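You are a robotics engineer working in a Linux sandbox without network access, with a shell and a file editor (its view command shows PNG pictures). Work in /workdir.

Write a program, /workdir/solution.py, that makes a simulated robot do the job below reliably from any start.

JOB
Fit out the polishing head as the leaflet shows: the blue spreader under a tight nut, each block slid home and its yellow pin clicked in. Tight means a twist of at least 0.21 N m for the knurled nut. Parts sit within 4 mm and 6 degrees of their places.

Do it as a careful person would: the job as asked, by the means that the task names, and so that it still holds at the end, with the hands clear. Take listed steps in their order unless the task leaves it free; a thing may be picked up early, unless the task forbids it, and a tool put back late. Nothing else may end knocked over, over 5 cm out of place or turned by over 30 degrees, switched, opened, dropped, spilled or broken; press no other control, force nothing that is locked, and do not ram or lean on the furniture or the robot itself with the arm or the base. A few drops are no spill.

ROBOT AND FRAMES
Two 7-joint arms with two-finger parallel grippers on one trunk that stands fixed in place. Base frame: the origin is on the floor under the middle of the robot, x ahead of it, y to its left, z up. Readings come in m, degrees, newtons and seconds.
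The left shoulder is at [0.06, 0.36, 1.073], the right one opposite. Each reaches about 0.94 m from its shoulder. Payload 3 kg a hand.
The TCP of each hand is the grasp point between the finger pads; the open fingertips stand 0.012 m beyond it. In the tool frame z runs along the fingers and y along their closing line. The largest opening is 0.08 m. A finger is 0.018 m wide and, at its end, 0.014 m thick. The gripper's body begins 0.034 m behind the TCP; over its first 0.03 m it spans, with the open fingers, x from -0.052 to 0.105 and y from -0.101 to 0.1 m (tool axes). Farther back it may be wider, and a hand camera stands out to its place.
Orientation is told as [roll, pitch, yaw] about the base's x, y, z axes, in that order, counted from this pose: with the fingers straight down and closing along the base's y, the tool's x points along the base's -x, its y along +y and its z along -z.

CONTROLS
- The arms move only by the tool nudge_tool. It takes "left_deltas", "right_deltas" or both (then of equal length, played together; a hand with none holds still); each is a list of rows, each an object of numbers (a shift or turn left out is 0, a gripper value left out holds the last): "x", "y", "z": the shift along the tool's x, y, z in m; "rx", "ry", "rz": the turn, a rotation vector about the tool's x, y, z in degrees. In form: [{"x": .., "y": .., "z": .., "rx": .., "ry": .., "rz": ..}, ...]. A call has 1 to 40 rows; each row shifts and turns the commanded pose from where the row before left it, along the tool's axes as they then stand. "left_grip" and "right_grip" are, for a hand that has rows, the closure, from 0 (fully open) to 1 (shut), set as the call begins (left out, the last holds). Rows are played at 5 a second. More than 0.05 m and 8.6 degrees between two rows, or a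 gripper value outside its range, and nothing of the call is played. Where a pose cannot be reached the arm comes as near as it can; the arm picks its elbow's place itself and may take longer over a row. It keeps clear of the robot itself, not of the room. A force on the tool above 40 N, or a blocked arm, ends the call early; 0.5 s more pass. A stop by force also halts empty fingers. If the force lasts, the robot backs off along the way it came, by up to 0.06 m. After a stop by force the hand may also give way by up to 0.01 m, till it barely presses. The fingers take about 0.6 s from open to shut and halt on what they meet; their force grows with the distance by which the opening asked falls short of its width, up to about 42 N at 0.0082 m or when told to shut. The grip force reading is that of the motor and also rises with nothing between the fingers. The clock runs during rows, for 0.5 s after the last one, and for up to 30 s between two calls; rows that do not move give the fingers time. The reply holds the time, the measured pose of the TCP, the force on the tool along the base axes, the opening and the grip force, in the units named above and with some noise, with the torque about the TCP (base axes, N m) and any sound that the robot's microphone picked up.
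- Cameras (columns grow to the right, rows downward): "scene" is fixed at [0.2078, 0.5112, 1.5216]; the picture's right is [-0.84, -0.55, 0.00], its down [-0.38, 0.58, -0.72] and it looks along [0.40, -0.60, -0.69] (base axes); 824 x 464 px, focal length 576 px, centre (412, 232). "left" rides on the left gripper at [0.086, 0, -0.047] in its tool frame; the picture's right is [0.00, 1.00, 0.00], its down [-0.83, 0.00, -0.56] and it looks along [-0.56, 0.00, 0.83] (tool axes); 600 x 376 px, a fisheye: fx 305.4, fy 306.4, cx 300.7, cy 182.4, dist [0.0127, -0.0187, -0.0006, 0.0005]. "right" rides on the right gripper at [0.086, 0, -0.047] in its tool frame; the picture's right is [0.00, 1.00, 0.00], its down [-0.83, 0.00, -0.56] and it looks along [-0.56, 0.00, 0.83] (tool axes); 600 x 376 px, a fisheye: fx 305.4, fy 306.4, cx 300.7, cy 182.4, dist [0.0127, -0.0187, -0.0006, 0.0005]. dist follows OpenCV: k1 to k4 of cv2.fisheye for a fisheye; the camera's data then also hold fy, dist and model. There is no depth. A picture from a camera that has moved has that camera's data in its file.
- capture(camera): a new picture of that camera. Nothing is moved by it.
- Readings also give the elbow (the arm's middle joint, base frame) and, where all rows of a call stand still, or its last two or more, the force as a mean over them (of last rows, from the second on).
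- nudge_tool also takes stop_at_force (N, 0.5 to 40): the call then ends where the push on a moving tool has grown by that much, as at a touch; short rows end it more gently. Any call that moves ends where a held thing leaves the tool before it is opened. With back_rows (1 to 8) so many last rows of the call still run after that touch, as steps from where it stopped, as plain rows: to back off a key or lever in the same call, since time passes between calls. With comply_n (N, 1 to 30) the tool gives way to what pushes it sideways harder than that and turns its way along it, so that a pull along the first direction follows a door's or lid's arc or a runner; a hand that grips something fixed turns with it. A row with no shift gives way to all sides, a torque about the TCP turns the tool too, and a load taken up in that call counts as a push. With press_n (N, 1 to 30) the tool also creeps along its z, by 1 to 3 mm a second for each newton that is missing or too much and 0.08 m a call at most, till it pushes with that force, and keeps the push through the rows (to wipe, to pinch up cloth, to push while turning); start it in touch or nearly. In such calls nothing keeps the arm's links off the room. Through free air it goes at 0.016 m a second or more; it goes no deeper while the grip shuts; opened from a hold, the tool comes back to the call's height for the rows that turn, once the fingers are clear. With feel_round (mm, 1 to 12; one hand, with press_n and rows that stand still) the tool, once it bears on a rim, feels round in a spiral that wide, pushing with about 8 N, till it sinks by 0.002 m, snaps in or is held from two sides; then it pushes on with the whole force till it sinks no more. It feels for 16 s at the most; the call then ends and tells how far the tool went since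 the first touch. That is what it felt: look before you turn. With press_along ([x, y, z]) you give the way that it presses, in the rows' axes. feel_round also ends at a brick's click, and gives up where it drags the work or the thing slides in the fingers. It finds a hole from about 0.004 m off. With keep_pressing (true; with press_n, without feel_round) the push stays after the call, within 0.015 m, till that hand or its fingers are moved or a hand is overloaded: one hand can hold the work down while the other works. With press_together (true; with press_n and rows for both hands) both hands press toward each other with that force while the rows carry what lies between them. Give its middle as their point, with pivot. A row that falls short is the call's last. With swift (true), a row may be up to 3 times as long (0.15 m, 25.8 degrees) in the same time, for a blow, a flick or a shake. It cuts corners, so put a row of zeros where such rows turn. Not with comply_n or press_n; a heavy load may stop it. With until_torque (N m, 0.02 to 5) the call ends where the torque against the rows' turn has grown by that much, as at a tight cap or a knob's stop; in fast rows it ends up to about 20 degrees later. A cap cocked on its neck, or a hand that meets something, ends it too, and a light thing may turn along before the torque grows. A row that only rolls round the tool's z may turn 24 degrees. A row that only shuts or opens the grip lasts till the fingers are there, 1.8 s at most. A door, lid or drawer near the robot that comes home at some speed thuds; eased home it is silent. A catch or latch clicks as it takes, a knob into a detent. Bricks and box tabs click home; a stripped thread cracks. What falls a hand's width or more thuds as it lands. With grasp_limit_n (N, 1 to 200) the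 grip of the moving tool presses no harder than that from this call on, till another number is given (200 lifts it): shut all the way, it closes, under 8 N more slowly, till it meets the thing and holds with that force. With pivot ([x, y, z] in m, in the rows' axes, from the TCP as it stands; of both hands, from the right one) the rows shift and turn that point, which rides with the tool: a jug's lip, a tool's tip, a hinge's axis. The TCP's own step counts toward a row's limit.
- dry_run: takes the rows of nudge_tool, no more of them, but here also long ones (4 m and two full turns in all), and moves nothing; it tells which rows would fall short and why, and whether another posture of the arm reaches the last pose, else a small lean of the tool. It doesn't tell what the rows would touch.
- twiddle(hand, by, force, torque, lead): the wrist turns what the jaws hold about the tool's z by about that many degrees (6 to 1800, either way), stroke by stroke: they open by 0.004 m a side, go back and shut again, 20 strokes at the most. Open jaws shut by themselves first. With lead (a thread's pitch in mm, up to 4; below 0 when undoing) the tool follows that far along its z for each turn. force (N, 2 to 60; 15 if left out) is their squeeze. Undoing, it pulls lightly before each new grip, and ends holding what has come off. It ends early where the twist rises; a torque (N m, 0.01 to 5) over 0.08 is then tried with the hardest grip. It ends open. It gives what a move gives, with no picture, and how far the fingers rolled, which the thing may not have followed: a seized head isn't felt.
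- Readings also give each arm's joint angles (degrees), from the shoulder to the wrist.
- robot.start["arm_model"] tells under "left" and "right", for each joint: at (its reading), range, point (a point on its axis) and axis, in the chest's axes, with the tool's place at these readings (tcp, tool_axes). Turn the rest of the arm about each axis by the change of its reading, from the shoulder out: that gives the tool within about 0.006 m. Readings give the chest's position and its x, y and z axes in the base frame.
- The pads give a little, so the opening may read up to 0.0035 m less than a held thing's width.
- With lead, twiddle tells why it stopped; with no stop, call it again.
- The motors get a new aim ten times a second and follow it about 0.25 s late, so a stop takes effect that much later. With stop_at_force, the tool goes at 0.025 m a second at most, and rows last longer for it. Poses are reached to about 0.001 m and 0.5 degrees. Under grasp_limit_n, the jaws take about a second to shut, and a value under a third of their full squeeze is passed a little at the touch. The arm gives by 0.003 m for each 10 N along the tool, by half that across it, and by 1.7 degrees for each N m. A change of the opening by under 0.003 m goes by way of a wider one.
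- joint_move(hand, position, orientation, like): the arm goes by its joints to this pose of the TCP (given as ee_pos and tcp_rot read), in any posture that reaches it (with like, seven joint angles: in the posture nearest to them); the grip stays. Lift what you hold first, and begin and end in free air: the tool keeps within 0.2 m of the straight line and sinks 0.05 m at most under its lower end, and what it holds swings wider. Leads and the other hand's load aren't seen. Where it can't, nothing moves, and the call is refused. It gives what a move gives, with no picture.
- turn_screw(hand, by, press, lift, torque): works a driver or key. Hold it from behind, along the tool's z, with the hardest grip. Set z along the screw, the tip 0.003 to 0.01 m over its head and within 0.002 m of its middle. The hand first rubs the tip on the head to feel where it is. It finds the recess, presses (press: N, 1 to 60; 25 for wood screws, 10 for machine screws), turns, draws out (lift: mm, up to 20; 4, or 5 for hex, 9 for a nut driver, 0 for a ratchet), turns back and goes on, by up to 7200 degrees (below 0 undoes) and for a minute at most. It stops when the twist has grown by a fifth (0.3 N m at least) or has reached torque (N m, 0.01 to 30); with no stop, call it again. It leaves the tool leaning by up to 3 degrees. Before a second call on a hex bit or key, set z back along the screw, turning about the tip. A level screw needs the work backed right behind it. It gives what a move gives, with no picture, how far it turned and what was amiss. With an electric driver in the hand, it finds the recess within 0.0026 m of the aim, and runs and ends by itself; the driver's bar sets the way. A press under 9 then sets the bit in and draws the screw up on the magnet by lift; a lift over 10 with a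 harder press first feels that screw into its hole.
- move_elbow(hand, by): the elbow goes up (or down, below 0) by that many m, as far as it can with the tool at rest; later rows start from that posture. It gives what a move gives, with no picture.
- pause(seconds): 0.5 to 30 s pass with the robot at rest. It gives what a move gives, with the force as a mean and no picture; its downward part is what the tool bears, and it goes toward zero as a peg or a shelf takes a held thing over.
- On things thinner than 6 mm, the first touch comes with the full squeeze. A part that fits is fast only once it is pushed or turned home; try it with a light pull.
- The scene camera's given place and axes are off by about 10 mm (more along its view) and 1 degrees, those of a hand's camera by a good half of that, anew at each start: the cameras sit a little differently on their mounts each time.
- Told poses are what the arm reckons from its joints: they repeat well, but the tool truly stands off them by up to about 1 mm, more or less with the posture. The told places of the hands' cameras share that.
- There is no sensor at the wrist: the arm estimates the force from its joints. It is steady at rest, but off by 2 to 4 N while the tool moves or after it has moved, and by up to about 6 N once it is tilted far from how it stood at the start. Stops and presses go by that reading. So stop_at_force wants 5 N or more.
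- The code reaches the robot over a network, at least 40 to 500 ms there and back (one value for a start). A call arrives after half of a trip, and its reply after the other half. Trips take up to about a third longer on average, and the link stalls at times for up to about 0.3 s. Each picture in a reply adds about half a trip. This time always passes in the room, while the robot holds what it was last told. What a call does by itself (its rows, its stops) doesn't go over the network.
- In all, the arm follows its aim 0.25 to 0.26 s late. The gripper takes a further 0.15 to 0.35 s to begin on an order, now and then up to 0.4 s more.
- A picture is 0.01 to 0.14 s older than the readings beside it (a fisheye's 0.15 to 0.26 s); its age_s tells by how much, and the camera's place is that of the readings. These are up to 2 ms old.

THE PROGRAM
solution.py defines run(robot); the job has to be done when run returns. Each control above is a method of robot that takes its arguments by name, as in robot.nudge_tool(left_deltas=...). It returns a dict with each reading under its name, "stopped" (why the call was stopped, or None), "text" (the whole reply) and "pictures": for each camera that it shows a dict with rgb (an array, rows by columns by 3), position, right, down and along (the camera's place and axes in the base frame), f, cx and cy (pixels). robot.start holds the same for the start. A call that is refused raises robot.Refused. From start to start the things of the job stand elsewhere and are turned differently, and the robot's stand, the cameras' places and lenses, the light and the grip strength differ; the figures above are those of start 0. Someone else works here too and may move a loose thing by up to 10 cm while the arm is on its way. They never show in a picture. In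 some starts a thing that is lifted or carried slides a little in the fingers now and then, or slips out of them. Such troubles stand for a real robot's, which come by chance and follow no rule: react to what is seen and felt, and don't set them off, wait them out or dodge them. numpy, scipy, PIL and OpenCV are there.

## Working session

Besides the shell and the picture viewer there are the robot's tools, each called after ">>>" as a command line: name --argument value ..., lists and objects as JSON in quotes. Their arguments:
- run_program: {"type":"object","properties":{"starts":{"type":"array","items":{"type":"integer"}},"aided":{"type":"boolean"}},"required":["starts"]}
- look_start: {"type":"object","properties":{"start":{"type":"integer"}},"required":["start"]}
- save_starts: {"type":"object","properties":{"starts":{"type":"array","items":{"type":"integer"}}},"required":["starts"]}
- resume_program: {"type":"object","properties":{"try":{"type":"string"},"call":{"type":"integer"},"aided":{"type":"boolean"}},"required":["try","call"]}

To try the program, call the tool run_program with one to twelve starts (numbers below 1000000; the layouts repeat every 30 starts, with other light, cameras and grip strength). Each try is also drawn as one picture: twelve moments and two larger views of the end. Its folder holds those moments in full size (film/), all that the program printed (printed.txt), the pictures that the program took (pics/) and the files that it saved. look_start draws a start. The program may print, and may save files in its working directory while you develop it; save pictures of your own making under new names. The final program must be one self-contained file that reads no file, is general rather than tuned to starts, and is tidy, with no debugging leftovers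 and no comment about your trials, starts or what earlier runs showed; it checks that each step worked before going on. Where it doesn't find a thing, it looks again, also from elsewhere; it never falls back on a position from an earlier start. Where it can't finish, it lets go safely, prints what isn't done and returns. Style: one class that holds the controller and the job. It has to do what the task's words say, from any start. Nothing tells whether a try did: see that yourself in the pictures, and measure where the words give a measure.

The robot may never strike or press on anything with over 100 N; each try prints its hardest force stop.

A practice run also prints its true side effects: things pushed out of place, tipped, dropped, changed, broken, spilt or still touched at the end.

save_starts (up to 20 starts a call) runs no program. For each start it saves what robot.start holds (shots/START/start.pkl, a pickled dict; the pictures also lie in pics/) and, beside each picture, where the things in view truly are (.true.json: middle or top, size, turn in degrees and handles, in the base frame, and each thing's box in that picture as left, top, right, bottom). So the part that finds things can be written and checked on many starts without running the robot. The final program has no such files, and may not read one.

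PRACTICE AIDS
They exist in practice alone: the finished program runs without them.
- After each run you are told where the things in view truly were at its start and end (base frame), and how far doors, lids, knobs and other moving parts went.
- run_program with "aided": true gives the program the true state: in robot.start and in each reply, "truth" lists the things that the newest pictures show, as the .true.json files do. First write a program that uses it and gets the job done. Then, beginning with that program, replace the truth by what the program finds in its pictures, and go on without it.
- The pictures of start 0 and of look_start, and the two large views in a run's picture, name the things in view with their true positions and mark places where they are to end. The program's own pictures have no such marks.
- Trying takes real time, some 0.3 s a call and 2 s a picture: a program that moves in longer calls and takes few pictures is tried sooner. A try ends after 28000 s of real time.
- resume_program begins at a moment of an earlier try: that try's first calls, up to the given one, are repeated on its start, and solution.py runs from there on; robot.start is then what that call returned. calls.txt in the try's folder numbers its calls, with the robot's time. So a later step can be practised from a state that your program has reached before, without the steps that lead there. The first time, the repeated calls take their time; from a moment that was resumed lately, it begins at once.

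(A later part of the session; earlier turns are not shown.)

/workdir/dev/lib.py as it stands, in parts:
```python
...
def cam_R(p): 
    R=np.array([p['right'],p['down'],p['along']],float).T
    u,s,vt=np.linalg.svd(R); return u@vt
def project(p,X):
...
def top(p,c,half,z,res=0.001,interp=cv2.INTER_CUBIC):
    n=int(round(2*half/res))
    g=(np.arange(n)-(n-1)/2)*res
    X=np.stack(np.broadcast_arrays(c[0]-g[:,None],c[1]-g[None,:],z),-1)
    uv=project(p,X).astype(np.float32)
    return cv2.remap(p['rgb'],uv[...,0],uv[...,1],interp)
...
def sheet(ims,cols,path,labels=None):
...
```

View /workdir/v/a.png

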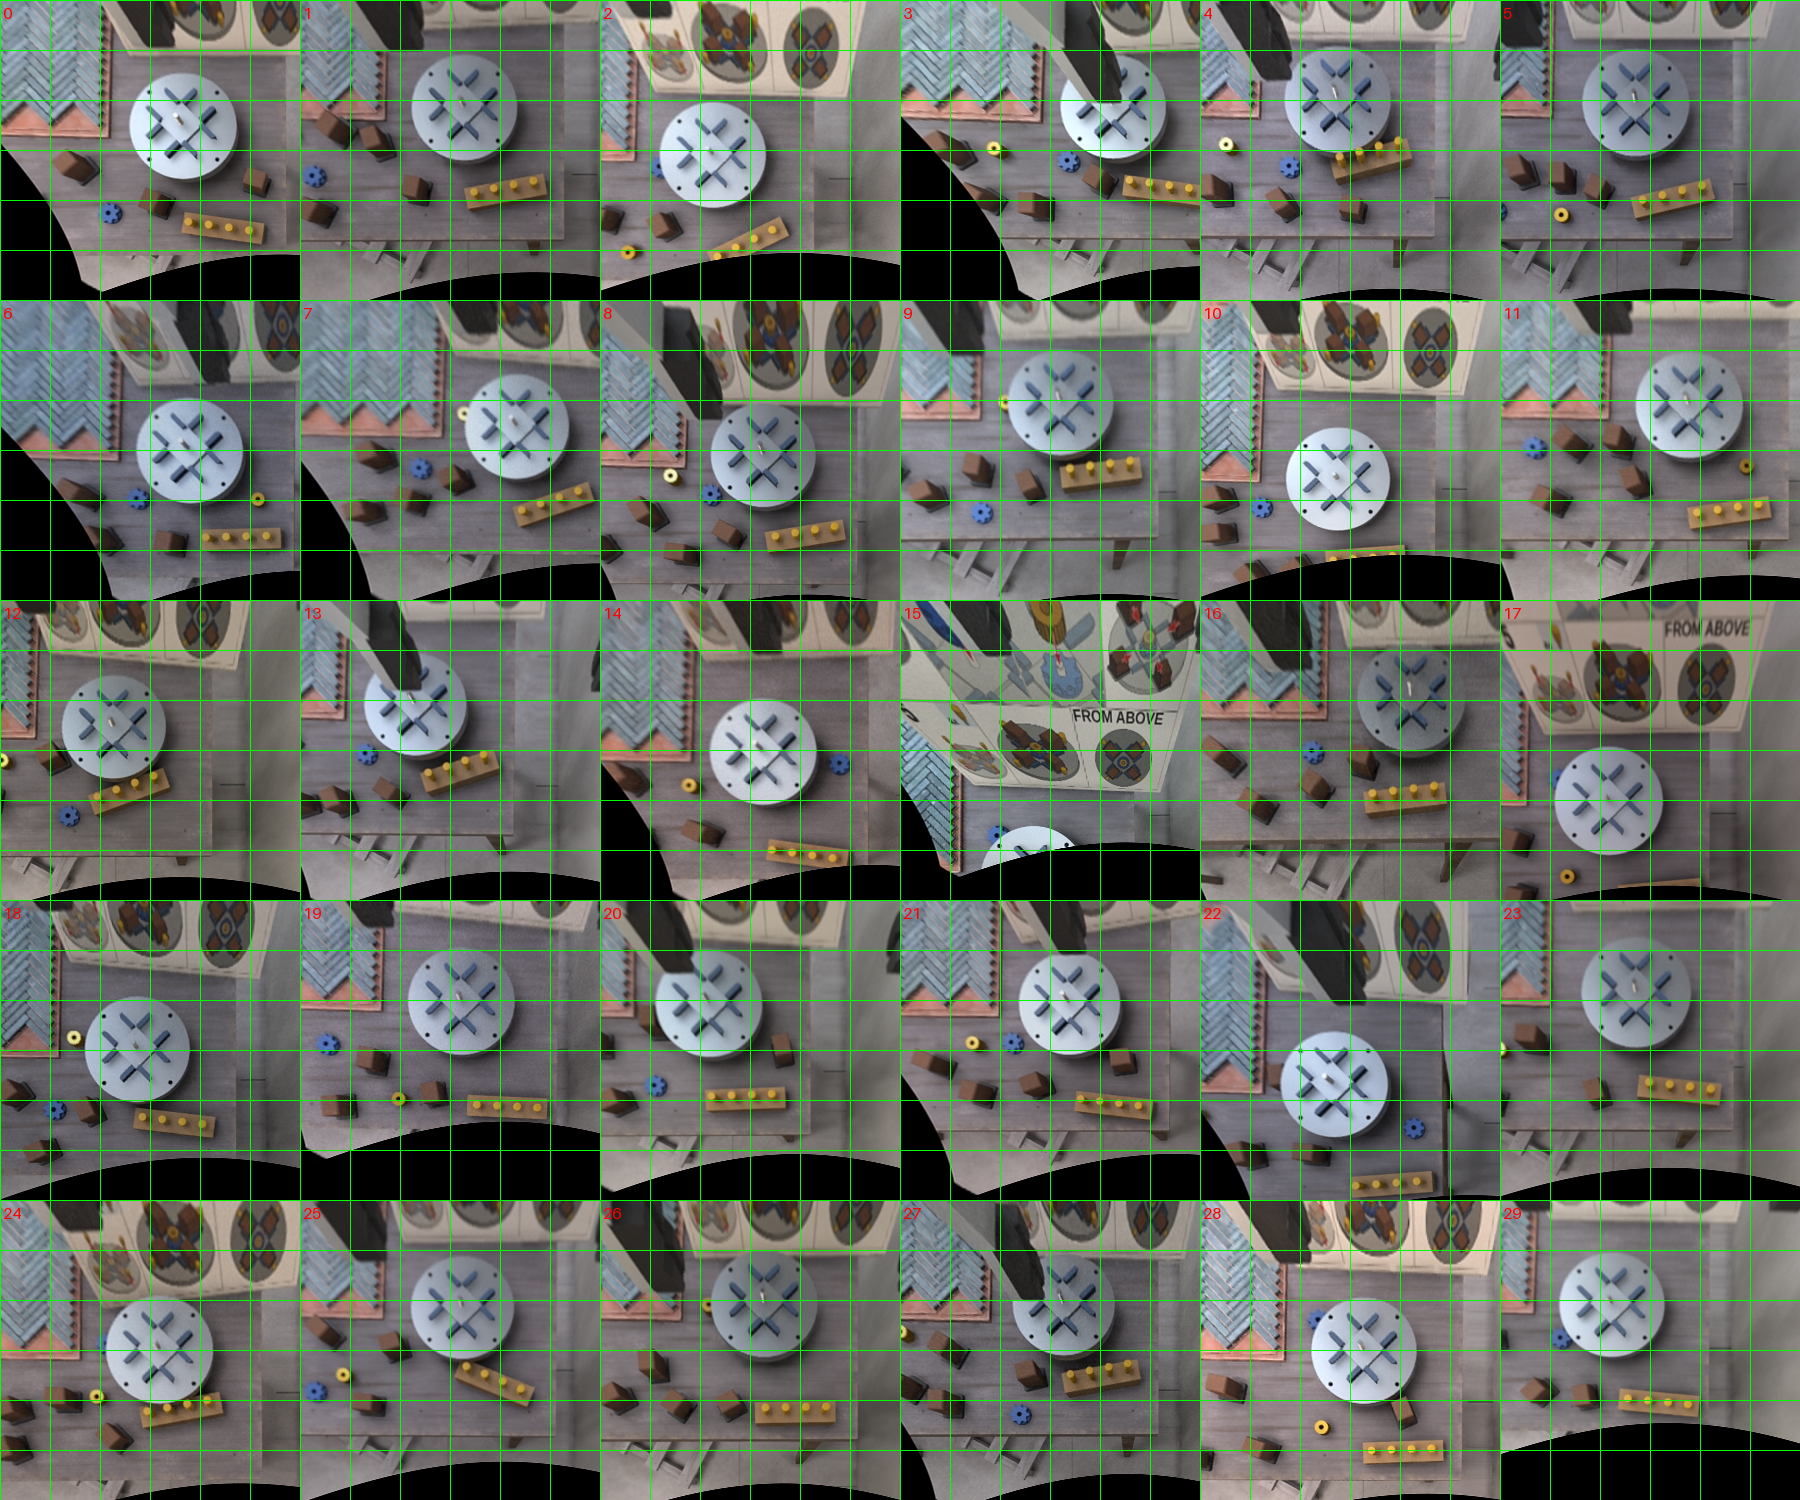

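```bash
cd /workdir; cat > dev/base.py <<'EOF'
import numpy as np, pickle, time, os
from scipy.spatial.transform import Rotation as Rot
R0=np.diag([-1.,1.,-1.])
def rpy(r,p,y): return Rot.from_euler('xyz',[r,p,y],degrees=True).as_matrix()@R0
class B:
    def __init__(s,robot):
        s.r=robot; s.last=robot.start; s.log=[]
    def pose(s,h): return np.array(s.last[h+'_ee_pos']),rpy(*s.last[h+'_tcp_rot'])
    def rows(s,h,p,R,step=0.04,turn=8,nmin=1):
        p0,Ra=s.pose(h); p=np.array(p,float)
        rv=Rot.from_matrix(Ra.T@R).as_rotvec()
        n=int(max(nmin,np.ceil(np.linalg.norm(p-p0)/step),np.ceil(np.degrees(np.linalg.norm(rv))/turn)))
        out=[];Rk=Ra
        for k in range(n):
            d=Rk.T@((p-p0)/n); w=np.degrees(rv/n)
            out.append(dict(x=d[0],y=d[1],z=d[2],rx=w[0],ry=w[1],rz=w[2]))
            Rk=Rk@Rot.from_rotvec(rv/n).as_matrix()
        return [{k:float(v) for k,v in r.items()} for r in out]
    def show(s,h,tag=''):
        L=s.last
        print(tag,'t',L['time'],L[h+'_ee_pos'],L[h+'_tcp_rot'],'F',L[h+'_contact_force'],'T',L[h+'_torque'],'w',L[h+'_grip_width'],L[h+'_grasp_force'],'q',L[h+'_joint angles'],L['stopped'],list(L['pictures']),{k:v for k,v in L.items() if k not in s.r.start and k not in('truth',)})
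    def go(s,h,p,R=None,grip=None,step=0.04,turn=8,nmin=1,still=0,tag='',**kw):
        if R is None: R=s.pose(h)[1]
        a={h+'_deltas':s.rows(h,p,R,step,turn,nmin)+[{}]*still}
        if grip is not None: a[h+'_grip']=grip
        s.last=s.r.nudge_tool(**a,**kw); s.show(h,tag); return s.last
    def snap(s,cam,tag=''):
        c=s.r.capture(camera=cam)
        s.log.append(dict(tag=tag,cam=cam,pic=c['pictures'][cam],state={k:v for k,v in s.last.items() if k!='pictures'},truth=c.get('truth')))
        return c
    def save(s): pickle.dump(s.log,open('log.pkl','wb'))
EOF
cat dev/base.py > solution.py; cat >> solution.py <<'EOF'
def run(robot):
    b=B(robot); print(os.getcwd())
    h='right'
    b.go('left',(0.45,0.35,1.05))
    print(b.last['text'])
    c=np.array([0.748,-0.166,0.76])
    for yaw,z,off in [(0,0.92,0),(0,0.85,0),(0,0.82,0.04),(0,0.82,-0.04),(45,0.85,0),(45,0.81,-0.05),(45,0.81,-0.12),(90,0.85,0),(135,0.85,0),(45,0.87,0),(-45,0.85,0),(-45,0.81,-0.12),(-90,0.85,0),(0,0.9,0)]:
        a=np.radians(yaw)
        b.go(h,(c[0]+off*np.cos(a),c[1]+off*np.sin(a),z),rpy(0,0,yaw),still=2)
        r=b.snap(h,f'head {yaw} {z} {off}')
    print({k:v for k,v in r.items() if k!='pictures'})
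    for name,p,yaw in [('block',(0.602,-0.1,0.80),-22),('block',(0.602,-0.1,0.80),68),('block',(0.602-0.05*np.cos(np.radians(-22)),-0.1-0.05*np.sin(np.radians(-22)),0.79),-22),('spr',(0.583,0.011,0.79),0),('spr',(0.583,0.011,0.765),0),('nut',(0.611,0.17,0.79),30),('nut',(0.611,0.17,0.765),30),('nut',(0.611,0.17,0.85),30),('pin',(0.55,-0.225,0.85),0),('pin',(0.55,-0.225,0.79),0),('pin',(0.6,-0.1,0.9),0)]:
        b.go(h,p,rpy(0,0,yaw),still=2)
        b.snap(h,name)
    b.go(h,(0.6,-0.12,0.93),rpy(0,-30,0),still=2);b.snap(h,'tilt')
    b.go(h,(0.62,-0.16,0.85),rpy(0,-30,0),still=2);b.snap(h,'tilt')
    b.go(h,(0.6,-0.12,0.95),rpy(0,20,0),still=2);b.snap(h,'tilt')
    b.save()
EOF
```

```text
(no output)
```

>>> run_program --starts '[0]' --aided true

```text
start 0: the program ran to its end; ended at 78 s after 57 calls; force stops 0; side effects: none; picture: runs/004_start0/film.png
truly, at the start (base frame, m): water spreader middle [0.583, 0.011, 0.724], turned 8.0 degrees; abrasive block middle [0.647, -0.314, 0.738], turned -108.0 degrees; abrasive block middle [0.602, -0.1, 0.738], turned 158.0 degrees; abrasive block middle [0.644, 0.259, 0.738], turned -104.0 degrees; abrasive block middle [0.68, 0.07, 0.738], turned -49.0 degrees; knurled nut middle [0.611, 0.17, 0.728], turned -10.0 degrees; locking pin middle [0.555, -0.185, 0.747], turned -98.0 degrees; locking pin middle [0.55, -0.225, 0.747], turned -98.0 degrees; locking pin middle [0.544, -0.264, 0.747], turned -98.0 degrees; locking pin middle [0.538, -0.304, 0.747], turned -98.0 degrees; pin rack middle [0.547, -0.245, 0.731], turned -98.0 degrees; laid stone strip middle [0.803, 0.052, 0.728], turned 44.0 degrees; laid stone strip middle [0.805, 0.157, 0.728], turned 44.0 degrees; laid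 stone strip middle [0.816, 0.104, 0.728], turned -46.0 degrees; laid stone strip middle [0.827, 0.051, 0.728], turned 44.0 degrees
truly, at the end (base frame, m): water spreader middle [0.583, 0.011, 0.724], turned 8.0 degrees; abrasive block middle [0.647, -0.314, 0.738], turned -108.0 degrees; abrasive block middle [0.602, -0.1, 0.738], turned 158.0 degrees; abrasive block middle [0.644, 0.259, 0.738], turned -104.0 degrees; abrasive block middle [0.68, 0.07, 0.738], turned -49.0 degrees; knurled nut middle [0.611, 0.17, 0.728], turned -10.0 degrees; locking pin middle [0.555, -0.185, 0.747], turned -98.0 degrees; locking pin middle [0.55, -0.225, 0.747], turned -98.0 degrees; locking pin middle [0.544, -0.264, 0.747], turned -98.0 degrees; locking pin middle [0.538, -0.304, 0.747], turned -98.0 degrees; pin rack middle [0.547, -0.245, 0.731], turned -98.0 degrees; laid stone strip middle [0.803, 0.052, 0.728], turned 44.0 degrees; laid stone strip middle [0.827, 0.051, 0.728], turned 44.0 degrees; laid stone strip middle [0.851, 0.051, 0.728], turned 44.0 degrees; laid stone strip middle [0.816, 0.104, 0.728], turned -46.0 degrees; laid stone strip middle [0.874, 0.05, 0.728], turned 44.0 degrees
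llow a turn about the tool's z of": [110.0, -240.0]}
 t 59.3 [0.6113, 0.1698, 0.7653] [-0.3, -0.2, 30.2] F [0.5, -0.8, 2.0] T [0.05, -0.12, 0.0] w 0.08 0.1 q [37.1, 64.6, 10.8, 62.8, -12.6, 53.6, 19.1] None [] {'left_mean force': [-0.23, 0.78, 0.58], 'right_mean force': [1.06, -0.41, 1.54], "right joints allow a turn about the tool's z of": [110.0, -240.0]}
 t 61.5 [0.6112, 0.1692, 0.8503] [0.2, 0.2, 29.7] F [1.6, -0.8, 0.1] T [0.18, 0.12, -0.07] w 0.08 0.2 q [36.1, 55.7, 11.9, 66.2, -11.2, 59.3, 19.0] None [] {'left_mean force': [-1.17, -0.1, 0.78], 'right_mean force': [0.84, -0.86, 0.65], "right joints allow a turn about the tool's z of": [110.0, -240.0]}
 t 65.0 [0.5509, -0.2248, 0.8508] [0.1, -0.1, 0.2] F [0.5, -0.3, 1.7] T [0.03, 0.05, -0.13] w 0.08 0.0 q [11.2, 15.7, 3.9, 135.8, -2.1, 28.6, 16.7] None [] {'left_mean force': [0.23, -0.89, 0.75], 'right_mean force': [0.55, -0.66, 1.57], "right joints allow a turn about the tool's z of": [140.0, -260.0]}
 t 67.0 [0.5502, -0.225, 0.7898] [0.0, 0.0, 0.2] F [1.3, -1.4, 0.7] T [0.2, 0.09, 0.03] w 0.08 0.1 q [11.9, 24.6, 3.0, 134.5, -3.4, 20.9, 17.6] None [] {'left_mean force': [0.73, 1.2, 1.51], 'right_mean force': [1.44, -1.12, 0.76], "right joints allow a turn about the tool's z of": [150.0, -270.0]}
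 t 69.6 [0.6004, -0.0999, 0.8993] [-0.2, 0.3, -0.3] F [0.8, -1.7, 1.1] T [0.29, -0.01, -0.06] w 0.08 0.1 q [20.2, 21.9, 5.7, 116.0, -3.2, 42.7, 28.1] None [] {'left_mean force': [-0.49, 1.47, 0.99], 'right_mean force': [0.82, -1.14, 1.4], "right joints allow a turn about the tool's z of": [100.0, -270.0]}
 t 72.0 [0.6003, -0.1195, 0.9302] [0.0, -30.2, 0.1] F [-0.5, -0.2, 1.4] T [0.08, -0.06, -0.09] w 0.08 0.0 q [38.0, 13.7, -17.3, 132.4, -47.8, 9.2, 67.7] None [] {'left_mean force': [0.76, 0.21, -0.02], 'right_mean force': [0.33, -0.63, 1.69], "right joints allow a turn about the tool's z of": [140.0, -290.0]}
 t 74.2 [0.6196, -0.1608, 0.85] [0.0, -30.2, 0.1] F [-0.1, -0.1, 1.5] T [0.14, 0.04, -0.02] w 0.08 0.1 q [42.2, 28.0, -29.2, 128.4, -58.4, -4.4, 78.5] None [] {'left_mean force': [-0.71, 0.6, 0.64], 'right_mean force': [0.53, 0.07, 1.09], "right joints allow a turn about the tool's z of": [150.0, -300.0]}
 t 77.3 [0.6, -0.1199, 0.95] [0.1, 20.2, -0.1] F [1.1, 0.1, 0.5] T [-0.06, -0.13, -0.07] w 0.08 0.2 q [2.6, 27.2, 22.0, 99.1, -1.7, 74.1, 24.9] None [] {'left_mean force': [-0.72, -1.24, 1.44], 'right_mean force': [0.71, -0.52, 0.99], "right joints allow a turn about the tool's z of": [100.0, -260.0]}
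```

```bash
cd /workdir; ls runs/004_start0 runs/004_start0/pics | head -30; head -c 5000 runs/004_start0/printed.txt; head -20 runs/004_start0/calls.txt | cut -c1-300
```

```text
runs/004_start0:
calls.txt
film
film.png
log.pkl
pics
printed.txt
solution.py

runs/004_start0/pics:
000_left.json
000_left.png
000_right.json
000_right.png
000_scene.json
000_scene.png
003_right.json
003_right.png
006_right.json
006_right.png
008_right.json
008_right.png
011_right.json
011_right.png
013_right.json
013_right.png
015_right.json
015_right.png
018_right.json
018_right.png
/workdir/runs/004_start0
 t 2.3 [0.4503, 0.3501, 1.0502] [-0.2, 0.1, 0.0] F [-1.3, -0.3, 1.2] T [-0.02, -0.2, 0.15] w 0.08 0.0 q [13.8, -26.8, -11.9, 148.5, -6.1, 58.0, 6.4] None [] {"left joints allow a turn about the tool's z of": [260.0, -170.0]}
time: 2.3
left_ee_pos: [0.4503, 0.3501, 1.0502]
left_tcp_rot: [-0.2, 0.1, 0.0]
left_contact_force: [-1.3, -0.3, 1.2]
left_torque: [-0.02, -0.2, 0.15]
left_grip_width: 0.08
left_grasp_force: 0.0
left_joint angles: [13.8, -26.8, -11.9, 148.5, -6.1, 58.0, 6.4]
left_elbow: [-0.004, 0.3928, 1.391]
right_ee_pos: [0.5768, -0.3615, 1.0102]
right_tcp_rot: [0.0, 0.0, 0.0]
right_contact_force: [0.1, -1.2, 0.2]
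right_torque: [0.14, -0.13, -0.1]
right_grip_width: 0.08
right_grasp_force: 0.1
right_joint angles: [0.2, -1.2, -0.4, 129.4, 0.0, 51.7, -0.1]
right_elbow: [0.1361, -0.3599, 1.3908]
left joints allow a turn about the tool's z of: [260.0, -170.0]
chest position: [-0.0, -0.0002, 1.0728]
chest axes: [[1.0, 0.0001, -0.0001], [-0.0001, 1.0, 0.0002], [0.0001, -0.0002, 1.0]]
 t 4.9 [0.7484, -0.166, 0.9201] [0.0, 0.0, 0.0] F [-0.4, -0.4, 0.3] T [0.03, -0.07, -0.07] w 0.08 0.1 q [12.1, 38.5, 4.6, 84.9, -3.5, 56.7, 17.6] None [] {'left_mean force': [-0.95, 0.16, 1.78], 'right_mean force': [0.6, -0.68, 0.44], "right joints allow a turn about the tool's z of": [110.0, -250.0]}
 t 6.8 [0.7478, -0.1658, 0.8504] [0.0, 0.0, 0.0] F [1.4, -0.5, 0.6] T [0.09, 0.2, -0.05] w 0.08 0.0 q [12.4, 44.4, 4.2, 85.9, -3.9, 49.9, 17.9] None [] {'left_mean force': [-0.99, -0.13, 1.19], 'right_mean force': [1.16, -0.64, 0.51], "right joints allow a turn about the tool's z of": [120.0, -250.0]}
 t 8.8 [0.7883, -0.1664, 0.8199] [0.0, 0.0, 0.0] F [1.1, -1.1, 1.3] T [0.23, 0.03, -0.06] w 0.08 0.1 q [12.3, 55.2, 3.8, 70.9, -3.9, 54.0, 16.7] None [] {'left_mean force': [-0.2, -0.17, 2.09], 'right_mean force': [0.65, -0.49, 0.96], "right joints allow a turn about the tool's z of": [120.0, -240.0]}
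 t 11.0 [0.7075, -0.1658, 0.8193] [0.0, 0.0, 0.0] F [0.8, -0.5, 0.3] T [0.09, 0.14, -0.04] w 0.08 0.0 q [13.0, 41.2, 4.1, 96.9, -4.1, 42.0, 19.1] None [] {'left_mean force': [-0.15, -0.49, 0.67], 'right_mean force': [0.72, -0.71, 0.41], "right joints allow a turn about the tool's z of": [130.0, -250.0]}
 t 13.8 [0.7482, -0.1664, 0.8504] [-0.2, 0.2, 44.8] F [1.4, -0.5, 0.7] T [0.12, 0.02, -0.13] w 0.08 0.1 q [6.0, 45.1, 12.2, 85.5, -11.6, 50.7, -22.7] None [] {'left_mean force': [-0.46, 0.32, 0.43], 'right_mean force': [1.15, -0.46, 0.96], "right joints allow a turn about the tool's z of": [170.0, -200.0]}
 t 15.8 [0.7128, -0.2013, 0.8094] [0.1, -0.2, 45.2] F [0.7, -1.5, 1.4] T [0.2, -0.02, -0.22] w 0.08 0.1 q [2.9, 42.4, 11.9, 97.7, -11.9, 41.1, -24.4] None [] {'left_mean force': [-0.05, 0.21, 0.96], 'right_mean force': [0.79, -0.85, 0.64], "right joints allow a turn about the tool's z of": [180.0, -210.0]}
 t 17.8 [0.6626, -0.25, 0.8101] [0.2, -0.1, 45.2] F [0.3, -1.0, 0.3] T [0.2, 0.0, -0.05] w 0.08 0.0 q [-1.7, 34.3, 12.0, 112.6, -11.6, 34.3, -27.3] None [] {'left_mean force': [-0.2, -0.51, 0.38], 'right_mean force': [-0.25, -1.3, 1.17], "right joints allow a turn about the tool's z of": [190.0, -210.0]}
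 t 20.6 [0.7481, -0.167, 0.8497] [0.0, 0.5, 89.9] F [-0.9, -0.8, 1.3] T [0.08, -0.36, 0.09] w 0.08 0.1 q [-0.4, 46.6, 20.4, 85.1, -19.4, 51.9, -63.7] None [] {'left_mean force': [0.57, -0.41, 2.66], 'right_mean force': [-0.39, -0.59, 1.15], "right joints allow a turn about the tool's z of": [210.0, -160.0]}
 t 23.3 [0.7479, -0.1658, 0.8504] [-0.2, -0.2, 135.0] F [0.8, -0.9, 1.8] T [0.1, -0.03, -0.06] w 0.08 0.0 q [-6.4, 48.6, 28.4, 84.9, -26.1, 53.1, -105.4] None [] {'left_mean force': [0.74, -0.56, 1.75], 'right_mean force': [1.37, -0.5, 1.53], "right joints allow a turn about the tool's z of": [260.0, -110.0]}
 t 27.3 [0.7478, -0.1659, 0.8697] [0.2, -0.1, 44.9] F [2.0, -1.9, 1.1] T [0.25, 0.07, -0.06] w 0.08 0.0 q [5.6, 43.4, 12.7, 85.5, -10.7, 52.4, -23.3] None [] {'left_mean force': [-0.71, -1.47, 2.43], 'right_mean force': [1.32, -1.35, 0.98], "right joints allow a turn about the tool's z of": [170.0, -200.0]}
 t 31.3 [0.7483, -0.1656, 0.8508] [0.2, -0.1, -44.8] F [0.5, 0.5, 1.3] T [-0.15, 0.11, -0.03] w 0.08 0.0 q [19.0, 44.3, -4.0, 85.9, 3.7, 49.7, 58.5] None [] {'left_mean force': [0.38, 1.32, 1.25], 'right_mean force': [0.91, 0.13, 0.83], "right joints allow a turn about the tool's z of": [80.0, -290.0]}
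 t 33.7 [0.6634, -0.0811, 0.8092] [-0.2, 0.0, -45.3] F [1.2, -0.8, 0.4] T [0.17, 0.06, -0.08] w 0.08 0.0 q [27.7, 40.7, -3.2, 99.6, 3.1, 40.0, 68.2] None [] {'left_mean force': [0.45, 1.04, 1.64], 'right_mean force': [1.33, -0.45, 0.65], "right joints allow a turn about the tool's z of": [80.0, -310.0]}
 t 36.4 [0.7481, -0.1663, 0.8506] [-0.1, -0.1, -89.7] F [1.4, -0.9, 1.1] T [0.08, 0.16, -0.04] w 0.08 0.1 q [25.9, 45.2, -12.8, 85.4, 11.5, 50.8, 99.2] None [] {'left_mean force': [0.98, 0.01, 0.06], 'right_mean force': [1.41, -0.5, 0.87], "right joints allow a turn about the tool's z of": [30.0, -340.1 2.3 s nudge_tool
2 4.9 s nudge_tool
3 5.1 s capture
4 6.8 s nudge_tool
5 7.1 s capture
6 8.8 s nudge_tool
7 9.1 s capture
8 11.0 s nudge_tool
9 11.3 s capture
10 13.8 s nudge_tool
11 14.1 s capture
12 15.8 s nudge_tool
13 16.1 s capture
14 17.8 s nudge_tool
15 18.0 s capture
16 20.6 s nudge_tool
17 20.8 s capture
18 23.3 s nudge_tool
19 23.6 s capture
20 27.3 s nudge_tool
```

View /workdir/runs/004_start0/film.png

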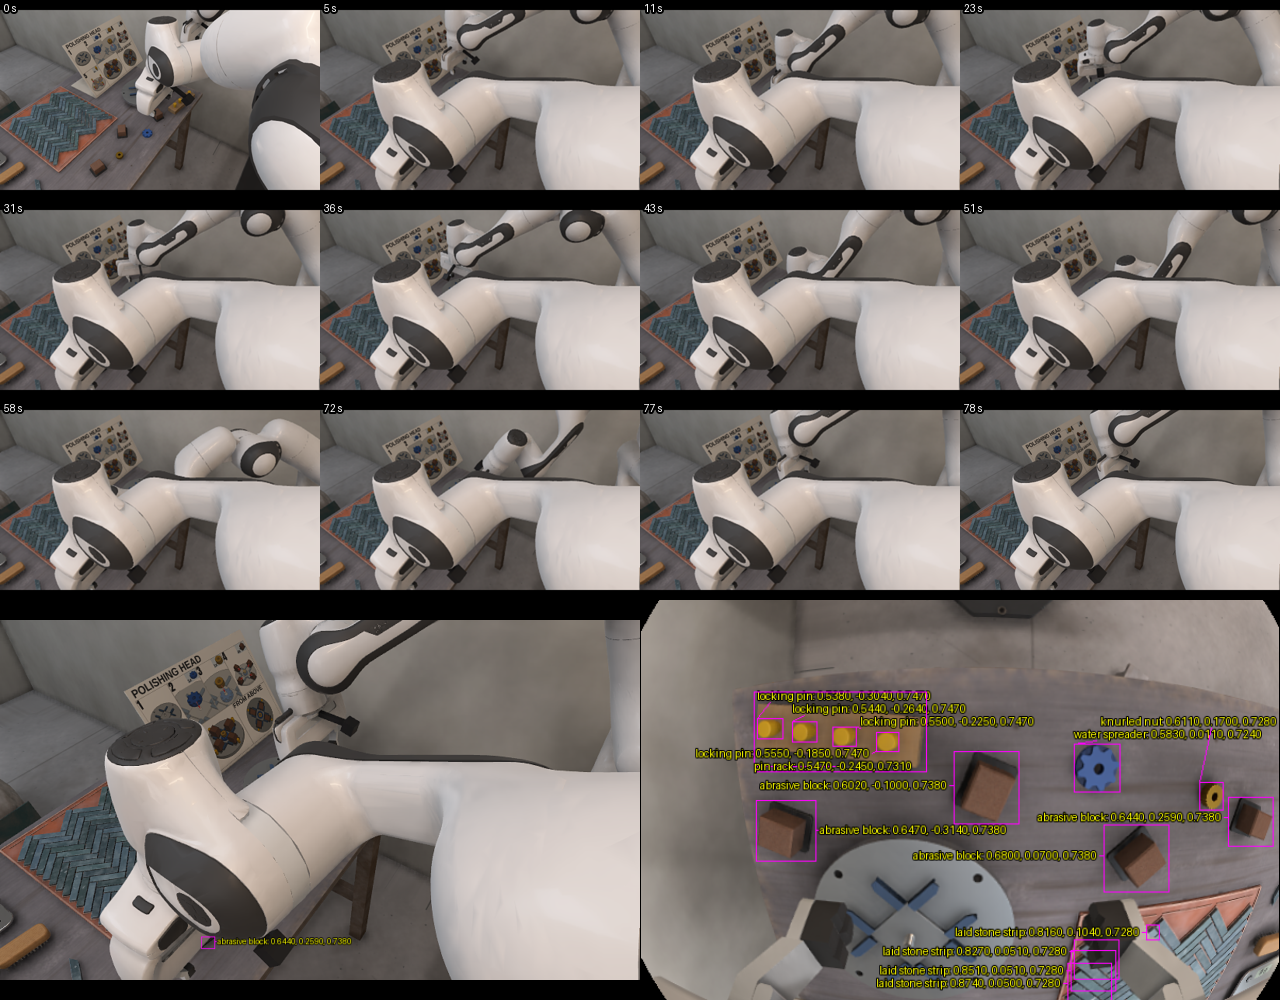

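```bash
cd /workdir/dev; cat > t2.py <<'EOF'
from lib import *
L=pickle.load(open('/workdir/runs/004_start0/log.pkl','rb'))
sheet([l['pic']['rgb'] for l in L[:12]],3,'/workdir/v/a.png',[f"{i} {l['tag']}" for i,l in enumerate(L[:12])])
ii=[14,15,16,17,18,19,20,22,23,25,26,13]
sheet([L[i]['pic']['rgb'] for i in ii],3,'/workdir/v/b.png',[f"{i} {L[i]['tag']}" for i in ii])
print({k:v for k,v in L[3]['pic'].items() if k!='rgb'})
EOF
python3 t2.py
```

```text
{'position': array([ 0.6215, -0.1654,  0.8664]), 'right': array([-1.1e-03,  1.0e+00,  5.0e-04]), 'down': array([8.267e-01, 6.000e-04, 5.627e-01]), 'along': array([ 0.5627,  0.0011, -0.8267]), 'f': 305.4, 'cx': 300.7, 'cy': 182.4, 'fy': 306.4, 'dist': array([ 0.0127, -0.0187, -0.0006,  0.0005]), 'model': 'fisheye', 'age_s': 0.225}
```

View /workdir/v/a.png

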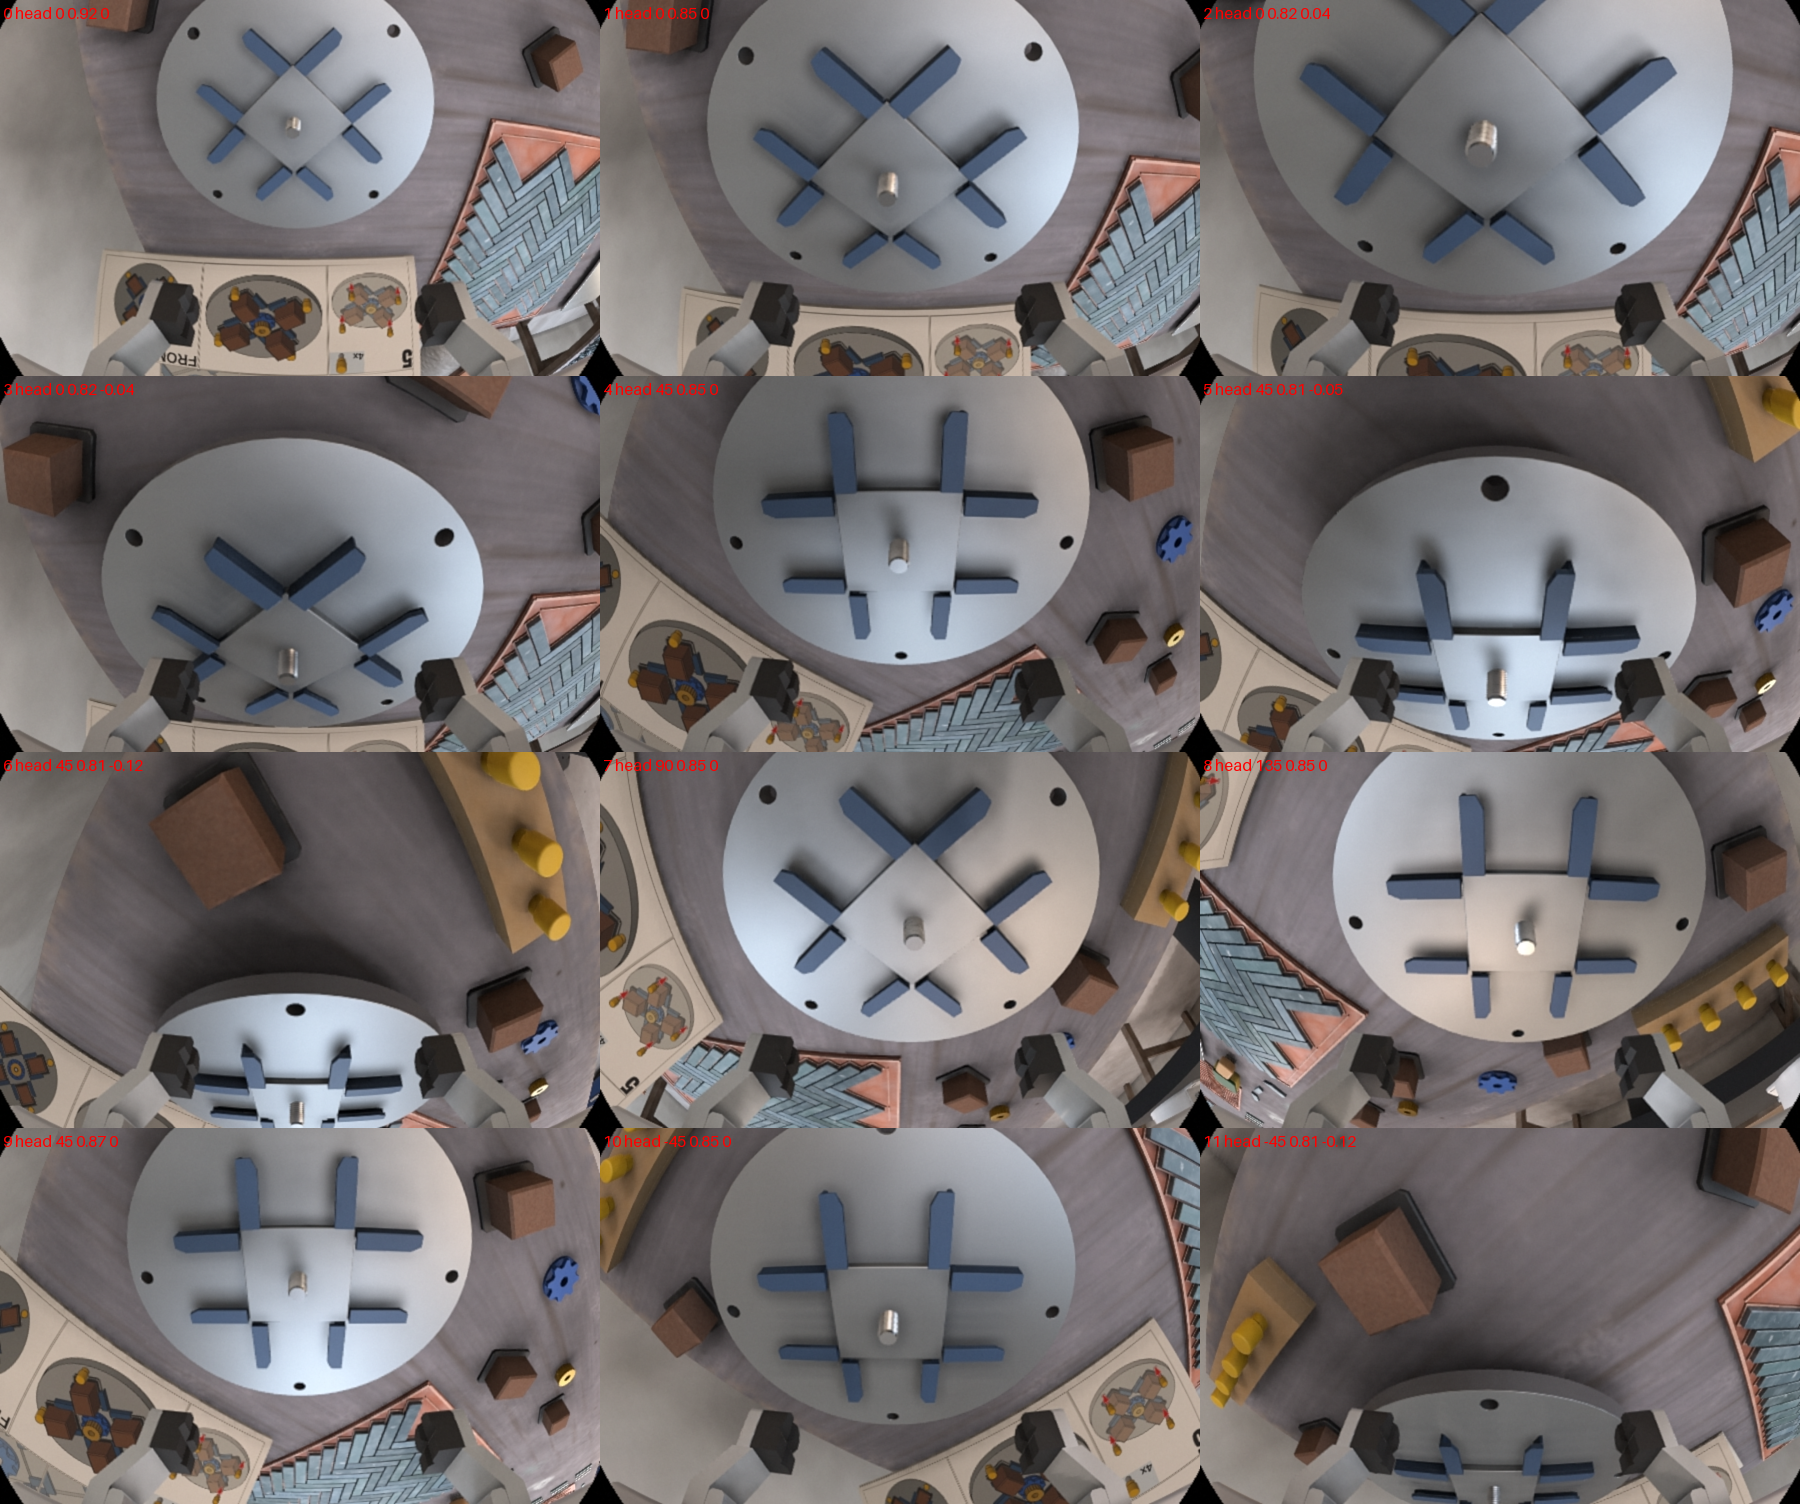

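View /workdir/v/b.png

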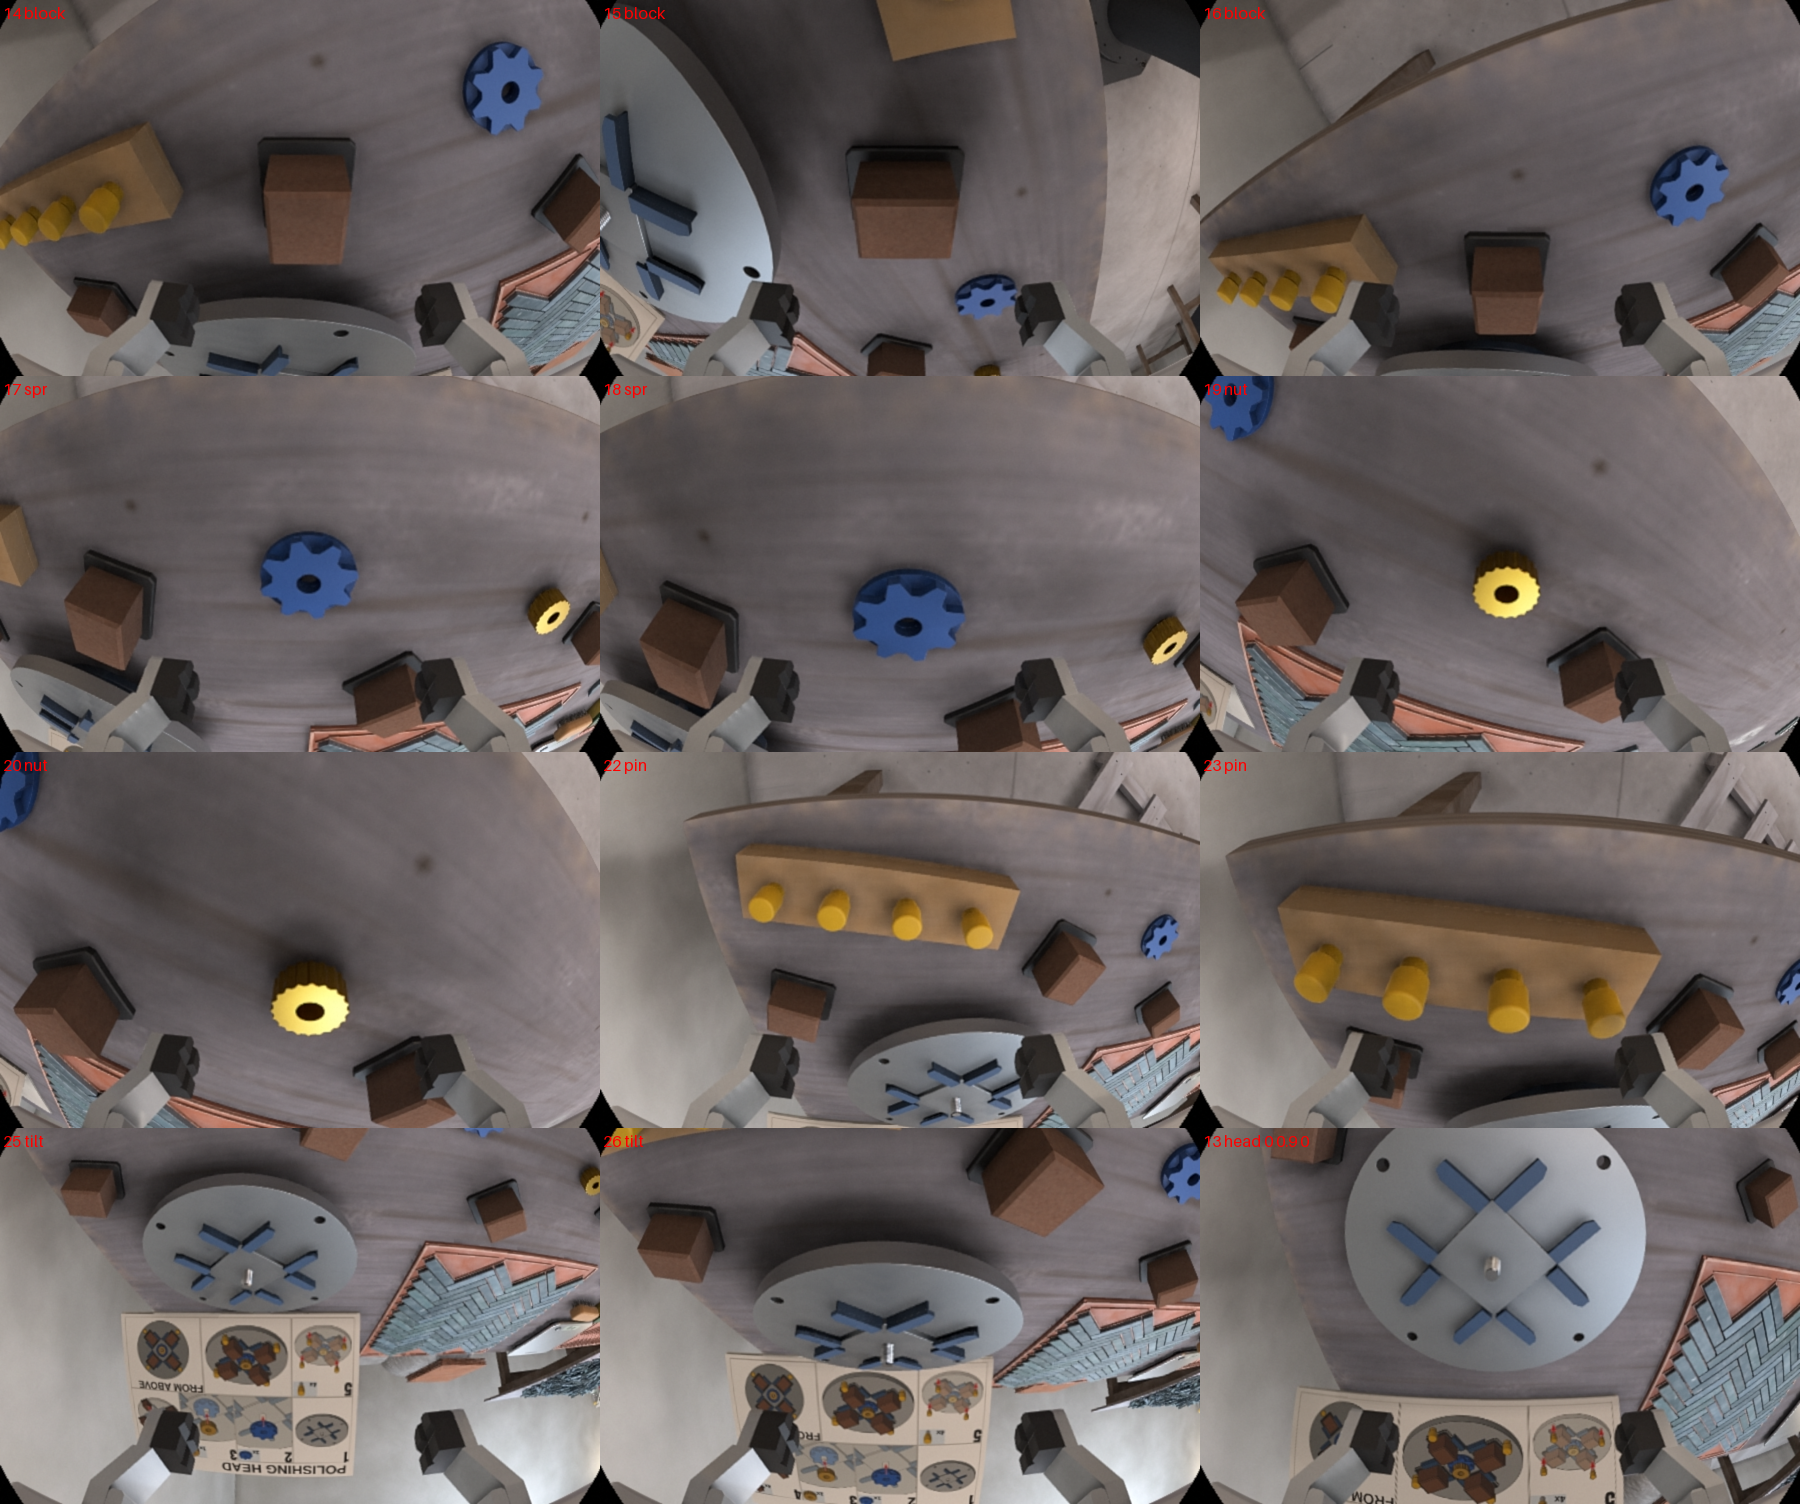

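```bash
cd /workdir/dev; cat > t3.py <<'EOF'
from lib import *
from base import rpy
from scipy.optimize import least_squares
from scipy.spatial.transform import Rotation as Rot
L=pickle.load(open('/workdir/runs/004_start0/log.pkl','rb'))
def corr(p,c):
    q=dict(p); R=cam_R(p); q['position']=p['position']+R@c[:3]
    R=R@Rot.from_rotvec(c[3:6]).as_matrix()
    q['right'],q['down'],q['along']=R.T
    if len(c)>6:
        q['f']=p['f']*(1+c[6]);q['fy']=p['fy']*(1+c[6]);q['cx']=p['cx']+c[7];q['cy']=p['cy']+c[8]
    return q
def holes(h):
    a=h[3]+np.arange(4)*np.pi/2
    return np.stack([h[0]+h[4]*np.cos(a),h[1]+h[4]*np.sin(a),np.full(4,h[2])],1)
h=np.array([0.748,-0.166,0.76,np.pi/4,0.095]); c=np.zeros(6)
def find(p,X,half):
    uv=project(p,X)
    if not(8<uv[0]<592 and 12<uv[1]<368): return None
    res=0.0002
    m=top(p,X,half,X[2],res).astype(np.float32).mean(2)
    g=cv2.GaussianBlur(m,(0,0),10)-cv2.GaussianBlur(m,(0,0),25)
    i,j=np.unravel_index(np.argmin(g),g.shape)
    n=m.shape[0]; yy,xx=np.mgrid[:n,:n]
    r=np.hypot(yy-i,xx-j)*res
    bg=np.median(m[(r>0.0055)&(r<0.007)]); lo=np.median(m[r<0.002])
    if lo>0.55*bg: return None
    w=np.clip(((bg+lo)/2-m)/(bg-lo)*4+.5,0,1)*(r<0.006)
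    if not 0.003<np.sqrt(w.sum()/np.pi)*res<0.005: return None
    ci=(w*yy).sum()/w.sum();cj=(w*xx).sum()/w.sum()
    return project(p,[X[0]-(ci-(n-1)/2)*res,X[1]-(cj-(n-1)/2)*res,X[2]]),np.sqrt(w.sum()/np.pi)*res
for it,half in enumerate([0.016,0.01,0.01]):
    obs=[]
    for i in list(range(11))+[12,13,24,25,26,27]:
        p=corr(L[i]['pic'],c)
        for k,X in enumerate(holes(h)):
            f=find(p,X,half)
            if f is not None: obs.append((i,k,f[0],f[1]))
    def res(x):
        H=holes(x[:5]); return np.concatenate([project(corr(L[i]['pic'],x[5:]),H[k])-uv for i,k,uv,_ in obs])
    s=least_squares(res,np.r_[h,c],loss='soft_l1',f_scale=0.5,x_scale=0.01)
    h,c=s.x[:5],s.x[5:]
    print(len(obs),h.round(5),np.degrees(h[3]),(c[:3]*1000).round(2),np.degrees(c[3:6]).round(2),np.median(abs(s.fun)),np.median([o[3] for o in obs]))
print([(o[0],o[1],tuple(r.round(1).tolist())) for o,r in zip(obs,s.fun.reshape(-1,2))])
s=least_squares(res,np.r_[h,c,0,0,0],loss='soft_l1',f_scale=0.5,x_scale='jac');print(s.x.round(5),np.median(abs(s.fun)))
pickle.dump((h,c),open('cal0.pkl','wb'))
EOF
python3 t3.py
```

```text
59 [ 0.74469 -0.17422  0.76343  0.78633  0.0939 ] 45.0531274652445 [-1.29 -2.79 -1.91] [-0.37 -0.6  -0.1 ] 0.11474953075317273 0.004268771
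59 [ 0.74467 -0.17425  0.76355  0.78631  0.09389] 45.05198594031959 [-1.24 -2.74 -2.01] [-0.36 -0.63 -0.1 ] 0.10941263667467638 0.004215294
59 [ 0.74467 -0.17425  0.76355  0.78629  0.09389] 45.051147865983715 [-1.24 -2.74 -2.02] [-0.36 -0.63 -0.1 ] 0.10959412727665097 0.0042160964
[(0, 0, (0.0, 0.1)), (0, 1, (-0.0, 0.1)), (0, 2, (0.0, -0.0)), (0, 3, (0.1, 0.1)), (1, 0, (0.2, -0.3)), (1, 1, (0.1, -0.2)), (1, 2, (0.2, -0.3)), (1, 3, (0.3, -0.1)), (2, 0, (-0.4, -0.2)), (2, 3, (-0.3, -0.1)), (3, 0, (-0.0, -0.0)), (3, 1, (0.0, 0.0)), (3, 2, (-0.0, 0.1)), (3, 3, (0.6, 0.3)), (4, 0, (0.1, -0.0)), (4, 1, (-0.0, 0.1)), (4, 3, (-0.4, 0.0)), (5, 0, (-0.1, -0.4)), (5, 1, (-1.3, 0.6)), (5, 2, (-0.6, -0.1)), (5, 3, (-0.3, -0.1)), (6, 1, (0.5, -0.6)), (6, 2, (0.7, -0.1)), (7, 0, (0.4, 0.1)), (7, 1, (0.2, 0.2)), (7, 2, (0.1, 0.3)), (7, 3, (0.0, 0.1)), (8, 0, (-0.2, 0.1)), (8, 1, (-0.1, 0.2)), (8, 2, (-0.1, 0.2)), (9, 0, (0.0, -0.2)), (9, 1, (-0.2, 0.0)), (9, 3, (-0.1, -0.0)), (10, 0, (-0.1, 0.0)), (10, 2, (0.0, -0.1)), (10, 3, (0.1, -0.0)), (12, 0, (0.2, -0.1)), (12, 1, (0.2, -0.2)), (12, 2, (0.3, 0.3)), (12, 3, (0.3, 0.1)), (13, 0, (0.1, -0.1)), (13, 1, (0.0, -0.1)), (13, 2, (-0.0, -0.1)), (13, 3, (0.2, 0.0)), (24, 0, (-0.1, -0.2)), (24, 1, (-0.2, -0.0)), (24, 2, (-0.1, 0.1)), (25, 0, (0.1, 0.1)), (25, 1, (0.1, -0.0)), (25, 2, (0.0, -0.1)), (25, 3, (0.0, 0.1)), (26, 0, (-0.4, 0.2)), (26, 1, (-0.4, 0.1)), (26, 2, (-0.6, 0.0)), (26, 3, (-0.4, 0.1)), (27, 0, (0.0, -0.1)), (27, 1, (0.0, 0.2)), (27, 2, (0.1, 0.1)), (27, 3, (0.1, -0.1))]
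[ 7.44670e-01 -1.74250e-01  7.63550e-01  7.85910e-01  9.39100e-02
 -1.29000e-03 -2.81000e-03 -2.18000e-03 -4.21000e-03 -1.63100e-02
 -1.38000e-03  7.30000e-04 -1.67504e+00 -7.21030e-01] 0.09625789505648186
```

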